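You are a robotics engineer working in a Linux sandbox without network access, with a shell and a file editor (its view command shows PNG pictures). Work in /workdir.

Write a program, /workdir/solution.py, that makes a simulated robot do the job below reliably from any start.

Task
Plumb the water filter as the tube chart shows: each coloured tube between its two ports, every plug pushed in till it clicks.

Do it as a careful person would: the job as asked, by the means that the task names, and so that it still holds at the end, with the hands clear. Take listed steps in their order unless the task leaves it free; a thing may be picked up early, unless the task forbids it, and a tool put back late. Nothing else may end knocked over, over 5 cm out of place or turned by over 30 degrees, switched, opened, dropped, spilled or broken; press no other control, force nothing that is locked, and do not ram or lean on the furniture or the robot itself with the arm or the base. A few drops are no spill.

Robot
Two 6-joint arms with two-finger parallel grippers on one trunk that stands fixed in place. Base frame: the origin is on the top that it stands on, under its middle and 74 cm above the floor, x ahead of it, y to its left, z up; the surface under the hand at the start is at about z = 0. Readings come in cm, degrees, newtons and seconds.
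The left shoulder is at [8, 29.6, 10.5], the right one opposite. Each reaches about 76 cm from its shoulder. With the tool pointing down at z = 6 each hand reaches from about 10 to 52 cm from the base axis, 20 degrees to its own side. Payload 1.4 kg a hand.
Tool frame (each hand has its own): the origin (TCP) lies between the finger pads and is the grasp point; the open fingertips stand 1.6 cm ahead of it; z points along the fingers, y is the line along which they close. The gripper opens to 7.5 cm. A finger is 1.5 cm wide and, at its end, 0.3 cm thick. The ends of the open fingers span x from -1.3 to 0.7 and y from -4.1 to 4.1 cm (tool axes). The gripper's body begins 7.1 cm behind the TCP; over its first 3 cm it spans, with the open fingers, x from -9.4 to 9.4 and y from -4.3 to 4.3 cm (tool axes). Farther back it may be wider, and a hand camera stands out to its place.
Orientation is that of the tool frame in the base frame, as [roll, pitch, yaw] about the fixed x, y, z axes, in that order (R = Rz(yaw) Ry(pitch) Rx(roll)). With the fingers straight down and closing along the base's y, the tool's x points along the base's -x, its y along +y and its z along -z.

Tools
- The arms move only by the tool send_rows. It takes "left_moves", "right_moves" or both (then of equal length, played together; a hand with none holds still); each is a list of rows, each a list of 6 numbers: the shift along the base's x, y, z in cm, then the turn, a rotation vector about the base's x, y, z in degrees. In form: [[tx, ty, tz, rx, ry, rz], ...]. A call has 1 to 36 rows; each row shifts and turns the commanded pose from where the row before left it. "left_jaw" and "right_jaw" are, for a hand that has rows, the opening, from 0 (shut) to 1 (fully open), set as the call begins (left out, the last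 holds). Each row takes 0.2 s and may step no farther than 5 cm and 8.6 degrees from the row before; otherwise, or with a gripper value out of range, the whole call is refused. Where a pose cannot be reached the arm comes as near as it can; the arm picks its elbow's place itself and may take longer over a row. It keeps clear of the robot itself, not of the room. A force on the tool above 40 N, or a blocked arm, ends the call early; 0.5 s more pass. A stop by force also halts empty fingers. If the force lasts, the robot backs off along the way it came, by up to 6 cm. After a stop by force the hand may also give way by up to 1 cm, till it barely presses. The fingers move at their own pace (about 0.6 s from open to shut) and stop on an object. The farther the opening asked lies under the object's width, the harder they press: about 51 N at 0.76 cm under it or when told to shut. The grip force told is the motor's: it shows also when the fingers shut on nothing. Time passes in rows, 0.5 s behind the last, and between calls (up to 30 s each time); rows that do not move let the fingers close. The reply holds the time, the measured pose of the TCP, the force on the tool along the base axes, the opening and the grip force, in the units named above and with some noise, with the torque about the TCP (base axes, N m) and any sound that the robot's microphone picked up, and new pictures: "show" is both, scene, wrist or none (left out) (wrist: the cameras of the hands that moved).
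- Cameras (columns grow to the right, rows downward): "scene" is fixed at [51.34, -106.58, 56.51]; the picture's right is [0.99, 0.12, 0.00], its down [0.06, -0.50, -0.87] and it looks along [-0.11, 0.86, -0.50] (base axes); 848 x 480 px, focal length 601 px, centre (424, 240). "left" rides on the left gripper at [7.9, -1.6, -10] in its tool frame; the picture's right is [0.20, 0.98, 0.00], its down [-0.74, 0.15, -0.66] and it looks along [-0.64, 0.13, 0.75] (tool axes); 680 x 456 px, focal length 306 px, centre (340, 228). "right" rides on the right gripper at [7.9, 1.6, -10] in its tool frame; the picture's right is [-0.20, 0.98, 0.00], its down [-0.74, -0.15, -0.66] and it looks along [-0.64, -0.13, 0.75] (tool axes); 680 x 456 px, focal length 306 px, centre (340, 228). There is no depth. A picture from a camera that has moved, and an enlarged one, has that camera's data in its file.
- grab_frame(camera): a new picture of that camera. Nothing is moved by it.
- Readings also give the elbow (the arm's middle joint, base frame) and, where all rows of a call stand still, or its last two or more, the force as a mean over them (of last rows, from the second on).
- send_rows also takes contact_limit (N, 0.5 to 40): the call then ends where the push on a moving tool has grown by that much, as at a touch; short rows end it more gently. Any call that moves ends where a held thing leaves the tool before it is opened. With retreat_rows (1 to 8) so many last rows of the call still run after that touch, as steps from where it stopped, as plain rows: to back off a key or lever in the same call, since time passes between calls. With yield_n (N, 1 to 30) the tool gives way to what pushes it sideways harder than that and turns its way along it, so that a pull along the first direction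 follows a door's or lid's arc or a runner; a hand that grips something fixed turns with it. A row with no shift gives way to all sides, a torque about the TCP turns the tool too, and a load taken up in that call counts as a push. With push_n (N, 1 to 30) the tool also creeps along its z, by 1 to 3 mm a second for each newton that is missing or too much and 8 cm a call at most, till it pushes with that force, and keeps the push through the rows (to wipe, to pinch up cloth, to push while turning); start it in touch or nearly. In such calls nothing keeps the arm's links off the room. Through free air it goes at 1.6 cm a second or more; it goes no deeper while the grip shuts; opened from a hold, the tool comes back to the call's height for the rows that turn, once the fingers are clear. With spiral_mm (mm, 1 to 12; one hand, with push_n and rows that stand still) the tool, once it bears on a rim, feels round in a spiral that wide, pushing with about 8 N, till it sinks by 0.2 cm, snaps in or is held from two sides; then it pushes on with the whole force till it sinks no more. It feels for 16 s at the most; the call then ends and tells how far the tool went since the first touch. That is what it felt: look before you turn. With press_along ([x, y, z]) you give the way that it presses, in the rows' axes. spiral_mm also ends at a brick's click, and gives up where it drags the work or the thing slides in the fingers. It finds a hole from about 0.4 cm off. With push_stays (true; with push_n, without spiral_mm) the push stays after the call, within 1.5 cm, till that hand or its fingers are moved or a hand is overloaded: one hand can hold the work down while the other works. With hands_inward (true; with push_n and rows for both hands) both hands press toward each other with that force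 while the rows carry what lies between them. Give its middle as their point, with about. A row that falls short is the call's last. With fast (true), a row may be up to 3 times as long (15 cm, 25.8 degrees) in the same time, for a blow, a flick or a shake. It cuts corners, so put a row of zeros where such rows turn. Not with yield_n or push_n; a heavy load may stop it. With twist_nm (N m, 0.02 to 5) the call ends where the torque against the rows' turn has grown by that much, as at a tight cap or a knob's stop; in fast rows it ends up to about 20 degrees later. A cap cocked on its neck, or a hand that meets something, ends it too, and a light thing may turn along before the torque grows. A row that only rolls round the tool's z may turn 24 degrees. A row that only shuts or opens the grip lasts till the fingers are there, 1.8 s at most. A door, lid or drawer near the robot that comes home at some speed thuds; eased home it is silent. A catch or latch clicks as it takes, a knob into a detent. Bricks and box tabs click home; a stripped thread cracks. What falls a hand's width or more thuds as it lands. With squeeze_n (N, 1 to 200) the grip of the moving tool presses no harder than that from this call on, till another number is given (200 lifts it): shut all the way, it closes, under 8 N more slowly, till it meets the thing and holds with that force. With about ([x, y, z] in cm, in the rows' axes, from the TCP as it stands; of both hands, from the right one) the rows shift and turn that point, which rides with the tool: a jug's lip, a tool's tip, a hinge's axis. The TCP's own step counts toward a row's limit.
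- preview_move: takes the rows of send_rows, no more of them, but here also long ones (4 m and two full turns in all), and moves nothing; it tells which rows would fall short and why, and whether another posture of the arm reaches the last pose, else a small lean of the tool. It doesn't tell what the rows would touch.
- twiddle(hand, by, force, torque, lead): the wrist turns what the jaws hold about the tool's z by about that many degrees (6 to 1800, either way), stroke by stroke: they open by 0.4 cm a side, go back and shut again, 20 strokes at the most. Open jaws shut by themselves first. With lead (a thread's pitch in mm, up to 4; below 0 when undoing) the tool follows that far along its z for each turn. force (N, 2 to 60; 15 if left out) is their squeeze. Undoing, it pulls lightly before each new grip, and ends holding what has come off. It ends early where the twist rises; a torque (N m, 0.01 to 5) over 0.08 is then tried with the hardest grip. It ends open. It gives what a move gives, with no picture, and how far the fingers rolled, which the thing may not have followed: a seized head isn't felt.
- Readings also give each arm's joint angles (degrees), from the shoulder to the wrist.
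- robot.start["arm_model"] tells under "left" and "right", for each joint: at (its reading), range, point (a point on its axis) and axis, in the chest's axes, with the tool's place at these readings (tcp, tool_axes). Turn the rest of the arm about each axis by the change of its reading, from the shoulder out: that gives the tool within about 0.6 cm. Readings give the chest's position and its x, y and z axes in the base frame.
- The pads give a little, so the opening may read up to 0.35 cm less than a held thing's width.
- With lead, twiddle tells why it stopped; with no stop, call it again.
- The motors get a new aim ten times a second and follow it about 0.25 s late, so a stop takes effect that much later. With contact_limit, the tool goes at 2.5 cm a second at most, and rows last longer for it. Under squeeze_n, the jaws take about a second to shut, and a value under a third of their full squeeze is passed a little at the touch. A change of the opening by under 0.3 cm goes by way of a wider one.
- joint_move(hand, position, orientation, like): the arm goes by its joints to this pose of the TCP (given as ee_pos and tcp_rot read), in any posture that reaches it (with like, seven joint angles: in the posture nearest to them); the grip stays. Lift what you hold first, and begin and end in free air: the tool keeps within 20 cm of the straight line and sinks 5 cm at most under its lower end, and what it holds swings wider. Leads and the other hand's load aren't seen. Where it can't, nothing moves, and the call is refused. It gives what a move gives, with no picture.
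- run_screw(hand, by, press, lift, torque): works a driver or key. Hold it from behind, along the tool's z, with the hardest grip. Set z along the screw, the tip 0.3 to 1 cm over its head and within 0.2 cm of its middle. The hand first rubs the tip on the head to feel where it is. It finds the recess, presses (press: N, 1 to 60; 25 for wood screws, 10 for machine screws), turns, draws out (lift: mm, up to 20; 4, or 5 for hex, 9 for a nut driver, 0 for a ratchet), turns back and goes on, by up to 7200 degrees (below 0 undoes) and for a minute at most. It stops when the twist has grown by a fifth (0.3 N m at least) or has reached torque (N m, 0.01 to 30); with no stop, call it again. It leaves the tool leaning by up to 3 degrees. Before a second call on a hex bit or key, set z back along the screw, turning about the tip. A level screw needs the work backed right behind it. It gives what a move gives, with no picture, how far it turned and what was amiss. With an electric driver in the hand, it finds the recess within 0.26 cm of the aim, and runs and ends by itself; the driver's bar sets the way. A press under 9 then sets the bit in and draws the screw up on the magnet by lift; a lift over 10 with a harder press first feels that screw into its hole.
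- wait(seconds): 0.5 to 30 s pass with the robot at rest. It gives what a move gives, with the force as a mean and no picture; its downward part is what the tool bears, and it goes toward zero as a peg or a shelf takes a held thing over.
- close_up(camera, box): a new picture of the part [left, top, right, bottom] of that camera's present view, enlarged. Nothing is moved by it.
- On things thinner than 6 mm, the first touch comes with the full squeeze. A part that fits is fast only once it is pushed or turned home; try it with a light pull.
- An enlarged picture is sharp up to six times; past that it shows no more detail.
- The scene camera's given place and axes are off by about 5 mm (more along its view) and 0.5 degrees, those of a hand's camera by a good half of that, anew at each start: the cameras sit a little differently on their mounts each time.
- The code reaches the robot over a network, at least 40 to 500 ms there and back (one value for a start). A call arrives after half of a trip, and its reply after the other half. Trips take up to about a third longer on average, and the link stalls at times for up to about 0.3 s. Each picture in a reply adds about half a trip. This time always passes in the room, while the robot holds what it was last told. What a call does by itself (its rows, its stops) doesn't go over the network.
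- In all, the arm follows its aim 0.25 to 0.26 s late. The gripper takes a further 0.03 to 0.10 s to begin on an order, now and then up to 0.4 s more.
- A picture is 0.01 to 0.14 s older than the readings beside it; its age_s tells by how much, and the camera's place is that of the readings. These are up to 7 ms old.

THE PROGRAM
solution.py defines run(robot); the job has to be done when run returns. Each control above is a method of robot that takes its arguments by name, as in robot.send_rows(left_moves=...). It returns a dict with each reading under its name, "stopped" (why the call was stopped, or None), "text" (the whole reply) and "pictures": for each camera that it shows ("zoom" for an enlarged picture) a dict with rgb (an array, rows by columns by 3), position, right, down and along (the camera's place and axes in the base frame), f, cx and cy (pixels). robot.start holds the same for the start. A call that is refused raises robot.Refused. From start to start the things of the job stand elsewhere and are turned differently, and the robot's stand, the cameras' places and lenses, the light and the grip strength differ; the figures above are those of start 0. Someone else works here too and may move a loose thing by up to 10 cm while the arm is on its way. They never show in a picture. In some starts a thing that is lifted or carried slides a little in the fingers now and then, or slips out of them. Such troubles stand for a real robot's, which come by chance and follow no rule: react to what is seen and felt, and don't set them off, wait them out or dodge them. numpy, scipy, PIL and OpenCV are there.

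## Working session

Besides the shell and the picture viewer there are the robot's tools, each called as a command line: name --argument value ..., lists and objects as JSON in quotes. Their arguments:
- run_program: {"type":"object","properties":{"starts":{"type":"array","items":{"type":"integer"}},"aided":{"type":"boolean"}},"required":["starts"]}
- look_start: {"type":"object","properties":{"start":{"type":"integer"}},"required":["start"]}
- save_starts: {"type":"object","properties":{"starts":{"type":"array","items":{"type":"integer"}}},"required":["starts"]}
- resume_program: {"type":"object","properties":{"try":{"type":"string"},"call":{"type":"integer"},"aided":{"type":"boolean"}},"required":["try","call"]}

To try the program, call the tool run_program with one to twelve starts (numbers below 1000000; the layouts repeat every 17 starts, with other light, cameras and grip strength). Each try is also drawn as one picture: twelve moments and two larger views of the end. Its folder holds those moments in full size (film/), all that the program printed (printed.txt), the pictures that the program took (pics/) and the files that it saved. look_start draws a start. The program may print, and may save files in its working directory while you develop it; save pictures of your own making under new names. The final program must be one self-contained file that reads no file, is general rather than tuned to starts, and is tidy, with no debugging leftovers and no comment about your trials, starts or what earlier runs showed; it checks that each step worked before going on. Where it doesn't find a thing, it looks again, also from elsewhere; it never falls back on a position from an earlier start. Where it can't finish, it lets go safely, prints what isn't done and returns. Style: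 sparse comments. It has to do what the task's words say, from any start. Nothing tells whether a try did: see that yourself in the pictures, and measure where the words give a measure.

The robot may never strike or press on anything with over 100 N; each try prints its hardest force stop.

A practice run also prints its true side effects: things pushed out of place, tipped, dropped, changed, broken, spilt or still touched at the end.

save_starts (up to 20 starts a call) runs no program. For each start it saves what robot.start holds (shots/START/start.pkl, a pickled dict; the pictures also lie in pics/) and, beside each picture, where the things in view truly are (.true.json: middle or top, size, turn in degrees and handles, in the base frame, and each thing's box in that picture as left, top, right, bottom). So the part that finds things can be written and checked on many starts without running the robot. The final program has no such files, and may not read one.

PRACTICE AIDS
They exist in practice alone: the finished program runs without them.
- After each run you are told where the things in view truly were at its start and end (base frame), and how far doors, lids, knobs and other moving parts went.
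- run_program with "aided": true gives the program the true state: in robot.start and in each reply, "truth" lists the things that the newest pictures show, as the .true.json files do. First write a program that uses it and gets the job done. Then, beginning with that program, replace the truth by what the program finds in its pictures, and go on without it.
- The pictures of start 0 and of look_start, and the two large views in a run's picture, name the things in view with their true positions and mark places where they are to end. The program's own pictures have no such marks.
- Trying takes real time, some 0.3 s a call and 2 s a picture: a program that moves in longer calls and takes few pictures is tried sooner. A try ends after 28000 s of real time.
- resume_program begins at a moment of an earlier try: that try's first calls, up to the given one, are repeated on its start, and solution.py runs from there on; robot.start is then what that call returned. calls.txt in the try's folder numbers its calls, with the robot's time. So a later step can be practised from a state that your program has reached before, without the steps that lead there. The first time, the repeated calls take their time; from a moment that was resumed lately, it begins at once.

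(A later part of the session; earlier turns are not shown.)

```bash
cd /workdir; cat parts/p3_room.py parts/p4_arm.py
```

```text
def finger_spheres(gap):
    """Spheres (x, y, z, radius, margin) that fill the two fingers, in the tool's axes."""
    spots = [(0.15, 1.25, 0.35), (0.35, 0.4, 0.4), (-0.8, 0.45, 0.4), (0.25, -0.7, 0.5), (-1.3, -0.7, 0.5)]
    spots += [(x, -2.0, 0.7) for x in (0.05, -1.1, -2.1)] + [(x, -3.7, 1.0) for x in (-0.2, -1.8, -3.4)]
    spots += [(x, -5.8, 1.3) for x in (-0.5, -2.5, -4.4, -6.2, -8.0)]
    return np.array([(x, side * (gap / 2 + r - 0.1), z, r, 0.4 * r - 0.14) for x, z, r in spots for side in (-1, 1)])


HAND = np.array([(x, y, -8.4, 1.6, 0.4) for x in (-0.6, -3.1, -5.5, -7.9) for y in (-3, -1, 1, 3)]
                + [(-8.8, y, -7.7, 0.7, 0.4) for y in np.linspace(-3.8, 3.8, 7)]
                + [(-8.6, y, -5.3, 0.7, 0.4) for y in np.linspace(-3, 3, 6)]
                + [(-4.4, 0, z, 3.2, 0.5) for z in (-11, -13.8, -16.6)]
                + [(x, 0.8, -12, 0.7, 0.2) for x in (0.5, 2, 3.5, 5, 6.5)] + [(8.6, 1.6, -11, 1.7, 0.2)])
MARKS = np.array([(0, 0, 1), (8.6, 1.6, -11), (-9, 0, -6)])  # the fingertips, the camera and the heel


def body_spheres(hand, q, tool, gap):
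    """Centres, radii and margins of spheres that fill the hand and the arm."""
    (shoulder, elbow, root, wrist, centre, outward), _ = links(hand, q)
    fixed = np.concatenate([finger_spheres(gap), HAND])
    arm = [centre - 6.4 * outward, centre - 3.2 * outward, (wrist + centre) / 2 - 4 * outward, elbow, root]
    arm += [wrist + k * (root - wrist) for k in (0, 0.2, 0.4, 0.6, 0.8)]
    arm += [elbow + k * (shoulder - elbow) for k in (0.2, 0.4)]
    return (np.concatenate([apply(tool, fixed[:, :3]), np.stack(arm, -2)], -2),
            np.r_[fixed[:, 3], [3.3] * len(arm)], np.r_[fixed[:, 4], [0.8] * len(arm)])


def own_room(q, centres, radii):
    """How far the right hand keeps from its own upper arm and foot, and the wrist from the first joint's axis."""
    shoulder, elbow, _, _, wrist, _ = links('right', q)[0]
    hand, upper = centres[:, :-9], (elbow - shoulder)[:, None]
    t = np.clip(((hand - shoulder[:, None]) * upper).sum(-1) / UPPER ** 2, 0, 1)
    room = np.minimum(norm(hand - shoulder[:, None] - t[..., None] * upper) - 3.5,
                      np.maximum(norm(hand[..., :2] - SHOULDER['right'][:2]) - 5.5, hand[..., 2] - 14)) - radii[:-9]
    return np.minimum(room.min(1), ((wrist - shoulder) * heading(q[:, 0])).sum(1) - 2)


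def rod_distance(points, parts):
    """Each point's distance from the nearest rod."""
    points, parts = np.asarray(points, np.float32), np.asarray(parts, np.float32)
    a, d = parts[:, :3], parts[:, 3:6] - parts[:, :3]
    length = np.maximum((d * d).sum(1), 1e-6)
    along = points @ d.T - (a * d).sum(1)
    t = np.clip(along / length, 0, 1)
    square = (points * points).sum(1)[:, None] - 2 * points @ a.T + (a * a).sum(1) + t * (t * length - 2 * along)
    return (np.sqrt(np.maximum(square, 0)) - parts[:, 6]).min(1)


def cylinder_distance(radial, axial):
    return np.hypot(np.maximum(radial, 0), np.maximum(axial, 0)) + np.minimum(np.maximum(radial, axial), 0)


def rods(line, radius):
    """A polyline as rows of (start, end, radius)."""
    line = np.asarray(line, float)
    return np.c_[line[:-1], line[1:], np.broadcast_to(radius, len(line) - 1)]


class Room:
    """What the right arm has to keep clear of."""

    def __init__(self, cal, parked):
        self.cal, self.chart = cal, None
        centres, radii, _ = body_spheres('left', parked, forward('left', parked), 0)
        keep = radii > 1.5
        self.robot = np.concatenate([
            np.c_[centres, centres, radii + 1][keep][12:], rods([(0, 0, 0), (0, 0, 4)], 9),
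            rods([(0, 0, 8), (-18, 0, 70)], 6.5), rods([(6, 30, 0), (6, 30, 22)], 6),
            *[rods([(x, y - 8.5, -1), (x, y + 8.5, -1)], 2.6) for x in (4, 7.5) for y in (-30, 30)]])
        self.tubes, self.plugged, self.table = {}, set(), None
        self.mishaps = []  # poses of the tool at which something went wrong

    def across(self, bearing):
        """Directions that are given from the filter's x."""
        return heading(bearing + azimuth(self.cal.board[:3, 0]))

    def filter_rods(self):
        board = self.cal.board
        parts = [rods(apply(board, [(x, y, 0), (x, y, PORT_TOP - 1.1)]), 1.15) for x, y in PORTS.values()]
        parts += [rods(apply(board, [(-4.9, y, CARTRIDGE_HEIGHT), (4.9, y, CARTRIDGE_HEIGHT)]), 2.4) for y in CARTRIDGES]
        parts += [rods(apply(board, PORT_XYZ[k] + [[0, 0, 0], [0, 0, 2.2]]), 0.85) for k in self.plugged]
        return np.concatenate(parts)

    def span_table(self):
        """Takes the table to reach at least as far as the things that stand and lie on it."""
        corners = [apply(self.cal.board, np.stack(grid([-12.5, 12.5], [-20.5, 20.5], [0]), 1)),
                   apply(self.chart, np.stack(grid([0, 10], [-CHART_HALF, CHART_HALF], [0]), 1)),
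                   [(2, -40, 0), (2, 40, 0), (-4, 0, 0)], *[v[:, :3] for v in self.tubes.values()]]
        self.table = ConvexHull(np.concatenate(corners)[:, :2]).equations

    def overhang(self, points):
        return (points[..., :2] @ self.table[:, :2].T + self.table[:, 2]).max(-1)

    def firm_distance(self, points, table=True):
        """How far each point is from the nearest firm thing."""
        flat = points.reshape(-1, 3)
        local = apply(inverse(self.cal.board), flat)
        x, y, z = local.T
        ports = np.hypot(x[:, None] - PORT_XYZ[:, 0], y[:, None] - PORT_XYZ[:, 1])
        crest = np.hypot(abs(y[:, None] - CARTRIDGES).min(1), z - CARTRIDGE_HEIGHT)
        out = np.min([rod_distance(flat, self.robot), (abs(local) - BOARD_HALF).max(1), z + 99 * (not table),
                      cylinder_distance(crest - CARTRIDGE_RADIUS, abs(x) - CARTRIDGE_HALF),
                      cylinder_distance(ports.min(1) - PORT_RADIUS, z - PORT_TOP),
                      cylinder_distance(ports[:, list(self.plugged)].min(1, initial=99) - PLUG_RADIUS, z - PORT_TOP - 3)], 0)
        if self.chart is not None:
            x, y, z = apply(inverse(self.chart), flat).T
            lean = np.radians(CHART_LEAN)
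            face = z * np.sin(lean) - x * np.cos(lean)
            top = z - CHART_HEIGHT * np.cos(lean)
            out = np.minimum(out, np.maximum(np.maximum(face, top), abs(y) - CHART_HALF) - 0.5)
            out = np.minimum(out, 14 - x)
        return out.reshape(points.shape[:-1])

    def tube_distance(self, points, ignore=()):
        parts = [v for name, v in self.tubes.items() if name not in ignore]
        if not parts:
            return np.full(points.shape[:-1], 99.0)
        return rod_distance(points.reshape(-1, 3), np.concatenate(parts)).reshape(points.shape[:-1])

    def distance(self, points, ignore=()):
        """How far each point is from all that stands or lies on the table."""
        return np.minimum(self.firm_distance(points, False), self.tube_distance(points, ignore))

    def clearances(self, q, gap, ignore=(), load=None):
        """The least room, beyond the margins, to firm things and to tubes in each of the postures q."""
        q = np.atleast_2d(q)
        out = np.full((len(q), 2), -9.0)
        valid = np.isfinite(q).all(1)
        for part in np.array_split(np.flatnonzero(valid), 1 + valid.sum() // 20) if valid.any() else ():
            tool = self.cal.tool(q[part])
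            centres, radii, margins = body_spheres('right', q[part], tool, gap)
            out[part, 0] = np.minimum((self.firm_distance(centres) - radii - margins).min(1), own_room(q[part], centres, radii))
            out[part, 1] = (self.tube_distance(centres, ignore) - radii - margins).min(1)
            if load is not None:
                out[part, 1] = np.minimum(out[part, 1], self.distance(load(tool), ignore).min(1) - 1)
        return out

    def clearance(self, q, gap, ignore=(), load=None):
        return self.clearances(q, gap, ignore, load).min(1)

    def waypoints(self, ends, count, height):
        """Postures over the two ends of a way, and others scattered between and above them."""
        up, back = grid([5., 11, 18], [0., 7])
        tools = self.cal.tool(ends)[:, None]
        raised = self.cal.reading(shifted(tools, up[:, None] * UP - back[:, None] * tools[..., :3, 2] * [1, 1, 0]))
        rng = np.random.default_rng(count)
        mix = np.clip(rng.choice([0, 0.5, 1], (count, 1)) + rng.normal(0, 0.25, (count, 6)), 0, 1)
        scatter = rng.normal([0, -14, -8, 0, 0, 0], [12, 15, 15, 15, 15, 15], (count, 6)) * rng.uniform(0.6, 1.5, (count, 1))
        scatter += height * rng.uniform([0, 0, 0, 0, 0, -1], 1, (count, 6)) * [0, -15, -50, 40, 0, 60]
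        nodes = np.clip(np.r_[raised.reshape(-1, 6), ends[0] + mix * (ends[1] - ends[0]) + scatter], Q_LOW + 5, Q_HIGH - 5)
        return nodes[np.isfinite(nodes).all(1)]

    def route(self, start, goal, gap, load=None):
        """Postures from start to goal, joined by free straight lines in the joints; or None.

        Where there is no other way, a tube may be brushed near the two ends.
        """
        ends = np.array([start, goal])
        least, places = self.clearance(ends, gap, (), load) - 0.3, apply(self.cal.tool(ends), MARKS)

        def free(q):
            away = norm(apply(self.cal.tool(q), MARKS)[:, None] - places).max(2)
            firm, soft = self.clearances(q, gap, (), load).T
            wanted = np.minimum(margin, (least + 0.1 * margin * np.maximum(away - 3, 0)).min(1))
            return np.minimum(firm, soft + brush * (away.min(1) < 22)) >= wanted

        def obstacle(a, b):
            line = joint_line(a, b, 2.5)
            for q in (line[k::4] for k in (2, 0, 1, 3) if k < len(line)):
                blocked = q[~free(q)]
                if len(blocked):
                    return blocked[len(blocked) // 2]
            return None

        for margin, count, height, brush in ((2.0, 140, 0, 0), (1.6, 200, 0.8, 0), (1.0, 300, 0.3, 1.5), (0.8, 360, 1, 4)):
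            if obstacle(start, goal) is None:
                return ends
            nodes = self.waypoints(ends, count, height)
            way = shortest_way(np.r_[ends, nodes[free(nodes)]], obstacle, count)
            if way is not None:
                return way
        return None


def shortest_way(nodes, obstacle, tries):
    """From the first posture to the second by way of the others.

    Only the steps that are wanted get tested; those that pass near an obstacle met before are put off.
    """
    weights, tested = np.array([1.3, 1.5, 1.5, 1, 1, 1]), set()
    steps = (nodes - nodes[:, None]) * weights
    cost, square = norm(steps) + 12, (steps ** 2).sum(2) + 1e-9
    for _ in range(tries):
        length, before = dijkstra(cost, indices=1, return_predecessors=True)
        if np.isinf(length[0]):
            break
        way = [0]
        while way[-1] != 1:
            way.append(before[way[-1]])
        for a, b in zip(way, way[1:]):
            q = None if (a, b) in tested else obstacle(nodes[a], nodes[b])
            if q is not None:
                toward = (q - nodes) * weights
                along = np.einsum('abk,ak->ab', steps, toward)
                t = np.clip(along / square, 0, 1)
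                miss = (toward ** 2).sum(1)[:, None] + t * (t * square - 2 * along)
                cost += 20 * np.exp(-miss / 25 ** 2)
                cost[a, b] = cost[b, a] = np.inf
                break
            tested.add((a, b))
        else:
            return nodes[way]
    return None


def joint_line(a, b, step):
    return np.linspace(a, b, 2 + int(abs(b - a).max() / step))


class Setback(Exception):
    """A step didn't work out."""


class Arm:
    """Moves the right arm by true poses and takes its pictures."""

    def __init__(self, robot):
        self.robot, self.state = robot, robot.start
        self.cal = Calibration('right', inverse(reading_pose(self.state, 'right'))
                               @ camera_pose(self.state['pictures']['right']))
        self.room = Room(self.cal, PARKED)
        self.clicks, self.popped, self.aim = 0, False, None

    def posture(self, hand='right'):
        return joints(hand, reading_pose(self.state, hand))

    @property
    def tool(self):
        return self.cal.tool(self.posture())

    @property
    def gap(self):
        return self.state['right_grip_width']

    @property
    def force(self):
        return self.state.get('right_mean force', self.state['right_wrist_force'])

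    def send(self, poses, hand='right', start=None, rest=2, gap=None, **options):
        """Goes through these poses, given as they would be read; tells whether it was stopped."""
        poses = [reading_pose(self.state, hand) if start is None else start, *poses]
        rows = []
        for a, b in zip(poses, poses[1:]):
            step = np.r_[b[:3, 3] - a[:3, 3], turn_vector(b[:3, :3] @ a[:3, :3].T)]
            parts = 1 + int(max(norm(step[:3]) / 4.9, norm(step[3:]) / 8.5))
            rows += [(step / parts).tolist()] * parts
        rows += [[0.0] * 6] * rest
        if gap is not None:
            options[hand + '_jaw'] = gap / JAW
        for k in range(0, len(rows), 36):
            self.state = self.robot.send_rows(**{hand + '_moves': rows[k:k + 36]}, **options)
            heard = ' '.join(line for line in self.state['text'].splitlines() if line.startswith('heard'))
            self.clicks += 'snap' in heard
            self.popped |= 'pop' in heard
            if self.state['stopped'] or 'out of reach' in self.state['text']:
                break
        return bool(self.state['stopped'])

    def follow(self, postures, hand='right', **options):
        poses = []
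        for a, b in zip(postures, postures[1:]):
            T = forward(hand, np.linspace(a, b, 21))
            length = 20 * max(norm(np.diff(T[:, :3, 3], axis=0)).max() / 4.6,
                              norm(turn_vector(T[1:, :3, :3] @ np.swapaxes(T[:-1, :3, :3], 1, 2))).max() / 8.0)
            n = int(length) + 4
            speed = np.minimum(np.minimum(np.arange(1, n + 1), np.arange(n, 0, -1)), 3)
            poses.append(forward(hand, a + (np.cumsum(speed) / speed.sum())[:, None] * (b - a)))
        return self.send(np.concatenate(poses), hand, **options)

    def travel(self, goal, gap=None, load=None):
        """Goes to a posture on a free way."""
        width = self.gap if gap is None else max(gap, self.gap)
        for _ in range(2):
            way = self.room.route(self.posture(), goal, width, load)
            if way is None:
                raise Setback('no free way')
            if self.follow(way, gap=gap):
                raise Setback('the arm was stopped on its way')
            if norm(apply(self.tool, MARKS) - apply(self.cal.tool(goal), MARKS)).max() < 4:
                return
        raise Setback('the arm fell short')

    def slide(self, *goals, step=1.5, **options):
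        """Goes straight through true poses."""
        lines = [pose_line(a, b, step)[1:] for a, b in zip((self.tool, *goals), goals)]
        q = self.cal.reading(np.concatenate(lines))
        if joint_room(q).min() < -4:
            raise Setback('a pose is out of reach')
        if self.send(forward('right', q), **options):
            raise Setback('the hand was stopped')

    def settle(self, goal, point=(0, 0, 0), tries=4):
        """Works off what the soft joints leave over at a point of the tool."""
        for _ in range(tries):
            if norm((apply(self.tool, point) - apply(goal, point)) * [1, 1, 0.5]) < 0.1 or self.force[2] > 6:
                break
            self.slide(goal)

    def press(self, point, *stages):
        """Goes through stages (pose, downward push, rows), bearing with a point of the tool on a firm thing.

        The force comes from the joints' springs. Each call goes on from the aim of the one before;
        a first stage of no rows sets that aim.
        """
        aims = [self.aim]
        for T, force, rows in stages:
            aim = sprung(self.cal.reading(T), point, np.array([0, 0, force, 0, 0, 0]))
            aims = aims + list(np.linspace(aims[-1], aim, rows + 1)[1:]) if rows else [aim]
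        self.aim, aims = aims[-1], forward('right', np.array(aims))
        if self.send(aims[1:], start=aims[0]):
            raise Setback('the hand was stopped at a port')
        if 'out of reach' in self.state['text']:
            self.aim = sprung(self.posture(), np.zeros(3), np.r_[self.force, 100 * np.array(self.state['right_torque'])])

    def sink(self):
        """Lowers the hand straight down as far as it has room."""
        poses = shifted(self.tool, -np.arange(1, self.tool[2, 3])[:, None] * UP)
        q = self.cal.reading(poses)
        free = np.cumprod((self.room.clearance(q, self.gap) > 0.3) & (joint_room(q) > 0)).sum()
        if free:
            self.send(forward('right', q[1:free:2]), contact_limit=8)

    def back_off(self):
        """Takes a short step to where the hand has room."""
        here = self.tool
        steps = np.array([back * here[:3, k] + up * UP for k in (0, 2) for back in (0, -3, -6) for up in (0, 3, 6)]
                         + [back * unit(here[:3, 2] * [1, 1, 0]) + up * UP for back in (-4, -8) for up in (1, 4)])
        q = self.cal.reading(shifted(here, np.linspace(0.25, 1, 4)[:, None] * steps[:, None]))
        room = self.room.clearance(q.reshape(-1, 6), self.gap).reshape(-1, 4)
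        rating = np.minimum(room[:, -1], 2) + np.minimum(room, 0).mean(1) - 0.05 * norm(steps)
        best = np.where(joint_room(q).min(1) > -2, rating, -99).argmax()
        if best:
            self.send(forward('right', q[best]))

    def grip(self, gap, **options):
        self.send([], rest=3, gap=gap, **options)
        return self.gap

    def view(self, picture):
        q = joints('right', camera_pose(picture) @ inverse(self.cal.given_mount))
        view = View(picture, self.cal.tool(q) @ self.cal.mount, q, self.gap)
        hide_fingers(view, self.cal.tool(q))
        return view

    def look(self):
        return self.view(self.robot.grab_frame(camera='right')['pictures']['right'])

    def close_up(self, point, half):
        """An enlarged picture of what lies within `half` of a point."""
        lens = self.robot.start['pictures']['right']
        view = View(lens, self.tool @ self.cal.mount)
        rows = np.clip(half * view.f / norm(point - view.camera[:3, 3]), view.size[1] / 12, view.size[1] / 2)
        reach = rows * view.size / view.size[1]
        middle = np.clip(view.project(point), reach, view.size - reach)
        box = [int(round(k)) for k in np.r_[middle - reach, middle + reach]]
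        return self.view(self.robot.close_up(camera='right', box=box)['pictures']['zoom'])


def pose_line(a, b, step):
    shift, twist = b[:3, 3] - a[:3, 3], turn_vector(b[:3, :3] @ a[:3, :3].T)
    t = np.linspace(0, 1, 2 + int(max(norm(shift), norm(twist) / 3) / step))[:, None]
    return pose(turn(t * twist) @ a[:3, :3], a[:3, 3] + t * shift)


def hide_fingers(view, tool):
    half = view.gap / 2
    edge = [(0.55, 1.6, 0.25), (-0.3, 1.6, 0.25), (-1.3, 0.5, 0.45), (0.75, 0, 0.55)]
    root = [(0.75, -1.5, 1.1), (-2.3, -1.5, 1.1)]
    base = [(0.75, -5, 2.7), (0.75, -6.2, 2.8), (-9.2, -4.8, 2.7), (-9.2, -6.2, 2.8)]
    for side in (-1, 1):
        for outline in (edge + root, root + base):
            view.hide(apply(tool, [(x, side * (half + t * k), z) for x, z, t in outline for k in (0, 1)]), view.f / 200)
    wide = max(4.5, half + 2.9)
    view.hide(apply(tool, np.stack(grid([0.9, -9.2], [-wide, wide], [-6.0, -9.5]), 1)), view.f / 100)
```

```bash
cd /workdir; cat parts/p5_sight.py
```

```text
# Hue and its tolerance, least saturation, and the chroma from which on a colour counts a little and fully
HUES = {'red': (3, 20, 0.25, 0.2, 0.6), 'orange': (25, 18, 0.45, 0.27, 0.65), 'yellow': (51, 22, 0.2, 0.18, 0.7),
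        'green': (130, 55, 0.1, 0.05, 0.32), 'blue': (224, 22, 0.25, 0.1, 0.5)}
COLOURS = [*HUES, 'black']
RING = heading(np.arange(0, 360, 45.))[:, :2]
BALL = unit(np.stack(grid(*[[-1, -0.4, 0.4, 1]] * 3), 1))


def ramp(value, low, high):
    return np.clip((value - low) / (high - low), 0, 1)


def plate_colour(views, board):
    rim = [(x, y, 0.5) for x in np.linspace(-12, 12, 13) for y in (-20, 20)]
    rim = apply(board, rim + [(x, y, 0.5) for x in (-12.1, 12.1) for y in np.linspace(-20, 20, 13)])
    seen = np.concatenate([view.sample(view.pixels(), view.project(rim)[None])[0] for view in views])
    seen = seen[np.isfinite(seen).all(1)]
    return np.median(seen[seen.sum(1) >= np.median(seen.sum(1))], 0)


def tint(view, colour, white):
    """The view's picture in four layers: how much each pixel looks like a colour, and its balanced rgb."""
    rgb = cv2.GaussianBlur(view.rgb.astype(np.float32), (0, 0), np.clip(view.f / 700, 0.6, 2)) / np.float32(white)
    hue, saturation, value = cv2.split(cv2.cvtColor(rgb, cv2.COLOR_RGB2HSV))
    if colour == 'black':
        like = np.clip(1.15 - np.hypot(saturation / 0.42, np.maximum(value - 0.4, 0) / 0.45), 0, 1)
    else:
        middle, tolerance, pale, weak, full = HUES[colour]
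        like = (ramp(abs(wrap(hue - middle)), tolerance, 0.4 * tolerance) * ramp(saturation, pale, pale + 0.18)
                * ramp(saturation * value, weak, full))
    layers = np.dstack([like, rgb]).astype(np.float32)
    layers[view.hidden > 0] = np.nan
    return layers


def plug_outline(eye, middle, axis):
    """Points on the outlines of plugs as seen from an eye, their outward normals and their weights."""
    toward = eye - middle
    height = (toward * axis).sum(-1, keepdims=True)
    radial = toward - height * axis
    far = norm(radial)[:, None]
    u, v = unit(radial)[:, None], np.cross(axis, unit(radial))[:, None]
    graze = np.arccos(PLUG_RADIUS / np.maximum(far, PLUG_RADIUS))
    side_on = far / norm(toward)[:, None]
    flank = np.tile(np.r_[np.linspace(-0.95, 0.95, 5), -1.72], (len(middle), 2))
    arc = np.linspace(-0.85, 0.85, 8)
    facing, behind = graze * arc, np.pi + (np.pi - graze) * arc
    phi = np.c_[graze * np.repeat([-1, 1], 6), np.where(height > PLUG_FRONT, behind, facing),
                np.where(height < -PLUG_FRONT, behind, facing)]
    along = np.c_[flank, np.full_like(facing, PLUG_FRONT), np.full_like(facing, -PLUG_FRONT - 0.03)]
    radius = np.where(along < -1.5, 0.46, PLUG_RADIUS)
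    out = np.cos(phi)[..., None] * u + np.sin(phi)[..., None] * v
    points = middle[:, None] + along[..., None] * axis[:, None] + radius[..., None] * out
    tangent = np.cross(axis[:, None], out)
    tangent[:, :12] = axis[:, None]
    normal = unit(np.cross(tangent, points - eye))
    normal *= np.sign((normal * (points - middle[:, None])).sum(-1, keepdims=True))
    weight = np.ones_like(phi)
    weight[:, :12] = np.where(flank < -1.5, ramp(side_on, 0.72, 0.85), side_on)
    weight[:, 20:] = 1 - ramp(side_on, 0.25, 0.5) * np.maximum(abs(np.sin(phi[:, 20:])) < 0.7, ramp(side_on, 0.6, 0.8))
    return points, normal, weight


def plug_match(shots, middle, axis, blur):
    """How well plugs at these poses fit each of the tinted views (about 1 at best)."""
    scores = []
    for view, layers in shots:
        eye = view.camera[:3, 3]
        points, normal, weight = plug_outline(eye, middle, axis)
        pixel = norm(middle.mean(0) - eye) / view.f
        edge = 0
        for depth in (max(blur, 1.6 * pixel), max(0.4 * blur, 0.8 * pixel)):
            inner, outer = (view.sample_at(layers, points + k * depth * normal) for k in (-1, 1))
            step = np.minimum(abs(inner - outer)[..., 1:].max(-1) / 0.25, 1)
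            edge = edge + np.nan_to_num(0.35 * (inner - outer)[..., 0] + 0.15 * step * (0.3 + 0.7 * inner[..., 0]), nan=0.1)
        spine = middle[:, None] + np.array([-3.2, -2.6, -2.0, -1.0, 0, 0.8, 1.9, 2.35])[:, None] * axis[:, None]
        seen = view.sample_at(layers, spine)
        like, stem = np.nan_to_num(seen[..., 0], nan=0.4), seen[:, 6:, 1:]
        grey = np.nan_to_num(ramp(np.ptp(stem, axis=2), 0.16, 0.06) * ramp(stem.mean(2), 0.4, 0.6), nan=0.3)
        side_on = ramp(norm(np.cross(unit(eye - middle), axis)), 0.3, 0.6)
        scores.append(0.7 * (edge * weight).sum(1) / weight.sum(1) + 0.1 * like[:, 3:6].mean(1)
                      + 0.12 * side_on * (like[:, :3].mean(1) + (grey - like[:, 6:]).mean(1)))
    return np.array(scores)


def fit_plug(shots, middle, axis, spread, frame=np.eye(3), pull=0.0):
    """The best plug near a guess, within a spread of shifts and turns in a frame; and its match in each view."""
    rng = np.random.default_rng(1)
    mean, cover = np.zeros(6), np.eye(6)

    def placed(v):
        return middle + (v * spread)[:, :3] @ frame.T, turn((v * spread)[:, 3:] @ frame.T) @ axis

    for blur in (0.35, 0.25, 0.2, 0.15, 0.12, 0.1, 0.08, 0.07, 0.06):
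        v = rng.multivariate_normal(mean, cover, 200)
        elite = v[np.argsort(pull * (v * v).sum(1) - plug_match(shots, *placed(v), blur).mean(0))[:22]]
        mean, cover = elite.mean(0), 0.15 * cover + 1.2 * (elite - mean).T @ (elite - mean) / len(elite)
    middle, axis = placed(mean[None])
    return middle[0], axis[0], plug_match(shots, middle, axis, 0.25)[:, 0]


def sharp_edges(view):
    """Two layers with the cosine and sine of twice the direction of each sharp edge, strong or faint."""
    size = view.f / 1480
    light = np.log(view.rgb.astype(np.float32) + 25)
    light = 3 * light - 2 * light.mean(2, keepdims=True)
    light = cv2.GaussianBlur(light, (0, 0), 1.2 * size) - cv2.GaussianBlur(light, (0, 0), 4 * size)
    slope = (cv2.Sobel(light, -1, 1, 0) + 1j * cv2.Sobel(light, -1, 0, 1)) * size / 8
    energy = (abs(slope) ** 2).sum(2)
    edges = (slope ** 2).sum(2) / (cv2.GaussianBlur(energy, (0, 0), 3 * size) + 0.3 * energy + 1e-4)
    return np.dstack([edges.real, edges.imag]).astype(np.float32)


def rim_pattern(view, middle, axis, closing):
    """Pixels on the rims of plugs seen from behind between the fingers, and the edges to be expected there."""
    along, radius = np.repeat([[PLUG_REAR, PLUG_REAR, -1.19, 1.09], [0.42, 0.48, 0.745, 0.745]], 36, 1)
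    phi = np.radians(np.arange(144) * 10.)[:, None]
    across = unit(np.cross(axis, closing))[:, None]
    out = np.cos(phi) * across + np.sin(phi) * np.cross(axis[:, None], across)
    points = middle[:, None] + along[:, None] * axis[:, None] + radius[:, None] * out
    bore, neck, shoulder, front = np.split((unit(view.camera[:3, 3] - points) * out).sum(-1), 4, 1)
    weight = np.c_[0.7 + 0 * bore, 1 + 0 * neck, ramp(shoulder, 0.015, -0.015) + 0.4 * ramp(shoulder, 0.02, 0.06),
                   ramp(front, -0.015, 0.015)] * (abs(np.sin(phi[:, 0])) * radius < 0.63) / 36
    uv = view.project(points)
    x, y = unit(view.project(points + 0.01 * np.cross(axis[:, None], out)) - uv).transpose(2, 0, 1)
    return uv, weight[..., None] * np.stack([y * y - x * x, -2 * x * y], -1)


def held_plug(view, tool, grip):
    """How a plug sits in the fingers (middle and axis in the tool's axes), and how well that matches."""
    R, pivot = tool[:3, :3], grip[0] - 1.2 * grip[1]
    ways = np.array([np.cross([0, 1, 0], grip[1]), [0, 1, 0], unit(pivot - apply(inverse(tool), view.camera[:3, 3]))])
    scale = view.project(apply(tool, pivot + ways[:2])) - view.project(apply(tool, pivot))
    edges, best = sharp_edges(view), np.zeros(5)

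    def placed(v):
        axis = turn(v[:, 3:] @ ways[1::-1]) @ grip[1]
        return pivot + v[:, :3] @ ways + 1.2 * axis, axis

    for size, counts in ((1, (18, 9, 1, 14, 0)), (0.4, (3, 3, 2, 3, 3)), (0.2, (2, 2, 2, 2, 2))):
        steps = [size * step * np.arange(-n, n + 1) for step, n in zip((0.033, 0.033, 0.5, 1.5, 1.5), counts)]
        shifts, poses = np.stack(grid(*steps[:2], 0, 0, 0), 1), best + np.stack(grid(0, 0, *steps[2:]), 1)
        middle, axis = placed(poses)
        blurred = cv2.GaussianBlur(edges, (0, 0), (0.6 + 1.4 * size) * view.f / 1480)
        match = np.array([np.einsum('spk,pk->s', view.sample(blurred, uv + (shifts[:, :2] @ scale)[:, None], 0), pattern)
                          for uv, pattern in zip(*rim_pattern(view, apply(tool, middle), axis @ R.T, R[:, 1]))])
        tried = (poses[:, None] + shifts).reshape(-1, 5)
        k = (match.ravel() - 0.02 * ((tried / [0.3, 0.15, 0.6, 8, 2]) ** 2).sum(1)).argmax()
        best = tried[k]
    return tuple(part[0] * [1, 0, 1] for part in placed(best[None])), match.ravel()[k]


def likeness_at(shots, points):
    """Each view's likeness at the points (rows, columns, 3); nan where it doesn't see them."""
    return np.array([view.sample_at(layers[..., 0], points) for view, layers in shots])


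def average(values, axis=0):
    return np.nansum(values, axis) / (np.isfinite(values).sum(axis) + 0.1)


def plug_spots(shots, points, count, combine):
    """Those of the points (rows, columns, 3) where the colour is as thick as a plug and no thicker."""
    points = points[combine(likeness_at(shots, points)) > 0.35]
    points = points[::1 + len(points) // 30000]
    if not len(points):
        return []
    thick = []
    for view, layers in shots:
        uv, scale = view.project(points), view.f / norm(points - view.camera[:3, 3])[:, None, None]
        core, around = (view.sample(layers[..., 0], uv[:, None] + r * scale * RING) for r in (0.55, 1.5))
        thick.append(np.sort(core, 1)[:, :4].mean(1) + 0 * core.sum(1) - np.sort(np.nan_to_num(around, nan=0.4), 1)[:, :5].mean(1))
    thick, spots = combine(np.array(thick) + 0 * likeness_at(shots, points[None])[:, 0]), []
    while len(spots) < count and thick.max() > 0.12:
        spots.append(points[thick.argmax()])
        thick[norm(points - spots[-1]) < 1.2] = 0
    return spots


def distinct(found, least):
    plugs = []
    for middle, axis, score in sorted(found, key=lambda plug: -plug[2]):
        if score > least and all(1.3 < norm(middle - other[0]) < 20 and score > 0.7 * other[2] for other in plugs):
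            plugs.append((middle, axis, score))
    return plugs[:2]


def table_grid(centre, reach, step, height):
    x, y = np.meshgrid(*[np.arange(-reach, reach, step)] * 2, indexing='ij')
    return np.stack([x + centre[0], y + centre[1], np.full_like(x, height)], -1)


def lying_plugs(shots, centre, reach, least=0.45):
    """The one or two plugs that lie on the table, as (middle, axis, match)."""
    found = []
    for spot in plug_spots(shots, table_grid(centre, reach, 0.3, PLUG_RADIUS), 6, average):
        near = sorted((s for s in shots if s[0].sees(spot)), key=lambda s: norm(s[0].camera[:3, 3] - spot))[:3]
        if near:
            yaw, along = grid(np.arange(0, 360, 12.), [-0.7, 0, 0.7])
            middles = spot + along[:, None] * heading(yaw)
            k = plug_match(near, middles, heading(yaw), 0.35).mean(0).argmax()
            middle, axis, match = fit_plug(near, middles[k], heading(yaw[k]), [0.3, 0.3, 0, 0, 0, 8])
            found.append((middle, axis, match.mean()))
    return distinct(found, least)


def sag(length):
    """How far the free plug of a tube hangs below an upright one."""
    return 0.2 * (length - 4.7)


def leaning(seat, away, middle):
    """The axis of that plug; it points a little toward the upright one, and away from where it would hang by itself."""
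    inward = np.where(middle[..., 2:] < seat[2], 0.19, 0.11) * unit((seat - middle) * [1, 1, 0])
    return unit(-UP + inward + (middle - seat - BESIDE * away) * [1, 1, 0] / 7.5)


def hanging_plug(shots, room, seat, away, length, rest):
    """The free plug beside an upright one, as (middle, axis, match); it is likeliest at `rest`."""
    def odds(middles, axes):
        spine = middles[:, None] + np.array([-1, 0.8, 2.3])[:, None] * axes[:, None]
        free = (room.firm_distance(spine) - [PLUG_RADIUS, PLUG_RADIUS, 0.35]).min(1)
        raised, aside = middles[:, 2] - seat[2] + sag(length), norm((middles - seat - BESIDE * away)[:, :2])
        unpropped = np.minimum(free, np.maximum(raised, 0.3 * aside))
        return (0.5 * np.minimum(free + 0.3, 0) + 0.3 * np.minimum(raised + 0.3, 0) - 0.15 * ramp(unpropped, 0.4, 1.4)
                - 0.12 * ramp(norm(middles - rest), 0.6, 2.5) - 0.1 * ramp(aside, 2.5, 8))

    def merged(match):
        return np.sort(match, 0)[len(shots) > 2:].mean(0)

    x, y, z = grid(*[np.arange(-8.4, 8.5, 0.3)] * 2, np.arange(-sag(length), 2.4, 0.3))
    middles = seat + np.stack([x, y, z], 1)[abs(np.hypot(x, y) - 5.5) < 3]
    rated = odds(middles, leaning(seat, away, middles))
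    middles, rated, found = middles[rated > -0.28], rated[rated > -0.28], []
    rated += in_parts(lambda part: merged(plug_match(shots, part, leaning(seat, away, part), 0.35)), middles, 2000)
    for _ in range(3):
        guess = middles[rated.argmax()]
        rated[norm(middles - guess) < 1.5] = -9
        middle, axis, match = fit_plug(shots, guess, leaning(seat, away, guess), [0.2, 0.2, 0.2 * (len(shots) > 1), 3, 3, 3], pull=0.006)
        found.append((middle, axis, merged(match) + odds(middle[None], axis[None])[0]))
    return max(found, key=lambda plug: plug[2])


def raised_plugs(shots, room, centre, reach):
    """The loose plugs near a point, in any pose, that two views or more show."""
    space = np.concatenate([table_grid(centre, reach, 0.35, z) for z in np.arange(0.75, 10.5, 0.35)])
    found, rng = [], np.random.default_rng(2)

    def fits(middles, axes):
        inside = room.firm_distance(middles[:, None] + np.array([-1, 0.8, 2.2])[:, None] * axes[:, None]) - [0.4, 0.4, -0.2]
        return 0.5 * np.minimum(inside.min(1), 0) - 0.15 * np.maximum(middles[:, 2] - 9.5, 0)

    for spot in plug_spots(shots, space, 6, lambda v: np.sort(np.nan_to_num(v, nan=0.3), 0)[-2:][0]):
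        axes = unit(rng.normal(size=(900, 3)))
        middles = spot + rng.uniform(-1.2, 1.2, (len(axes), 1)) * axes
        k = (plug_match(shots, middles, axes, 0.35).mean(0) + fits(middles, axes)).argmax()
        middle, axis, match = fit_plug(shots, middles[k], axes[k], [0.3, 0.3, 0.3, 8, 8, 8])
        found.append((middle, axis, np.sort(match)[-2:][0] + fits(middle[None], axis[None])[0]))
    return distinct(found, 0.33)


def tube_trace(shots, plugs):
    """Points, a centimetre or so apart, on the lying tube that starts at these plugs."""
    points = table_grid(plugs[0][0], 22, 0.25, TUBE_RADIUS + 0.1)
    like = average(likeness_at(shots, points)).astype(np.float32)
    ridge = like - cv2.morphologyEx(like, cv2.MORPH_OPEN, np.ones((11, 11))) > 0.3
    parts = ndimage.label(ndimage.binary_dilation(ridge, iterations=2))[0]
    own = parts[np.min([norm(points - middle + 2 * axis) for middle, axis, _ in plugs], 0) < 1]
    points = points[ridge & np.isin(parts, own[own > 0])]
    return points[np.unique(np.round(points / 1.2), axis=0, return_index=True)[1]]


def chart_points(u, w):
    lean = np.radians(CHART_LEAN)
    return np.stack([w * np.sin(lean), u, 0.2 + w * np.cos(lean)], -1)


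def read_chart(views, board, white):
    """The chart's pose and the two ports that it gives each colour; or None."""
    dots = chart_points(0.78 * PORT_XYZ[:, 1], 0.69 * PORT_XYZ[:, 0] + 18.06)
    patch = chart_points(*(0.4 * np.r_[[[0, 0]], RING[::2]]).T) - chart_points(*np.zeros(2))
    spots = (dots[:, None] + patch).reshape(-1, 3)
    views = [view for view in views if apply(inverse(board), view.camera[:3, 3])[0] < 15]
    shots = [[(view, tint(view, colour, white)[..., :1].copy()) for view in views] for colour in COLOURS]

    def colours(places):
        points = apply(board @ pose(turn(places[:, 2:] * UP), places * [1, 1, 0]), spots)
        seen = np.array([average(likeness_at(s, points)) for s in shots])
        return seen.reshape(len(COLOURS), len(places), 12, -1).mean(3)

    def score(places):
        like = colours(places)
        return like.max(0).mean(1) + np.sort(like, 2)[..., -2:].mean((0, 2))

    places = np.stack(grid(np.arange(12, 28, 0.8), np.arange(-15, 15, 0.8), np.arange(-15, 16, 3.)), 1)
    for size in (1, 0.4):
        places = places[in_parts(score, places).argmax()] + size * np.stack(grid(*[np.linspace(-1, 1, 7)] * 3), 1) * [0.6, 0.6, 2]
    best = places[score(places).argmax()]
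    like = colours(best[None])[:, 0]
    ports = {colour: np.flatnonzero(like.argmax(0) == k) for k, colour in enumerate(COLOURS)}
    if like.max(0).min() < 0.3 or any(len(pair) != 2 for pair in ports.values()):
        return None
    return board @ flat_pose(*best), ports


def filter_view(view, room):
    """A copy of a view that knows what the filter covers, with the plugs that are in place hidden."""
    view, eye = copy.copy(view), view.camera[:3, 3]
    view.hidden, view.depth = view.hidden.copy(), np.full(view.hidden.shape, 999, np.float32)
    balls = np.concatenate([np.c_[np.linspace(row[:3], row[3:6], 12), np.full(12, row[6] - 0.1)] for row in room.filter_rods()])
    for ball in balls[np.argsort(-norm(balls[:, :3] - eye))]:
        if (ball[:3] - eye) @ view.camera[:3, 2] > 2 * ball[3]:
            hull = cv2.convexHull(view.project(ball[:3] + ball[3] * BALL).astype(np.int32))
            cv2.fillConvexPoly(view.depth, hull, float(norm(ball[:3] - eye)))
    for k in room.plugged:
        seat = apply(room.cal.board, PORT_XYZ[k])
        view.hide(np.r_[seat + 0.5 * UP + 0.95 * BALL, seat + 2.4 * UP + 0.9 * BALL])
    return view


def table_view(view, room):
    """A copy of a view with the filter, the chart and the robot hidden."""
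    view = copy.copy(view)
    view.hidden = view.hidden.copy()
    view.hide(apply(room.cal.board, np.stack(grid([-12.5, 12.5], [-20.5, 20.5], [0, 0.5]), 1)))
    for row in np.concatenate([room.filter_rods(), room.robot]):
        view.hide(np.maximum(np.r_[row[:3] + row[6] * BALL, row[3:6] + row[6] * BALL], [-99, -99, 0]))
    if room.chart is not None:
        face = chart_points(*grid([-CHART_HALF, CHART_HALF], np.linspace(0, CHART_HEIGHT, 9)))
        view.hide(apply(room.chart, face), 2)
    return view
```

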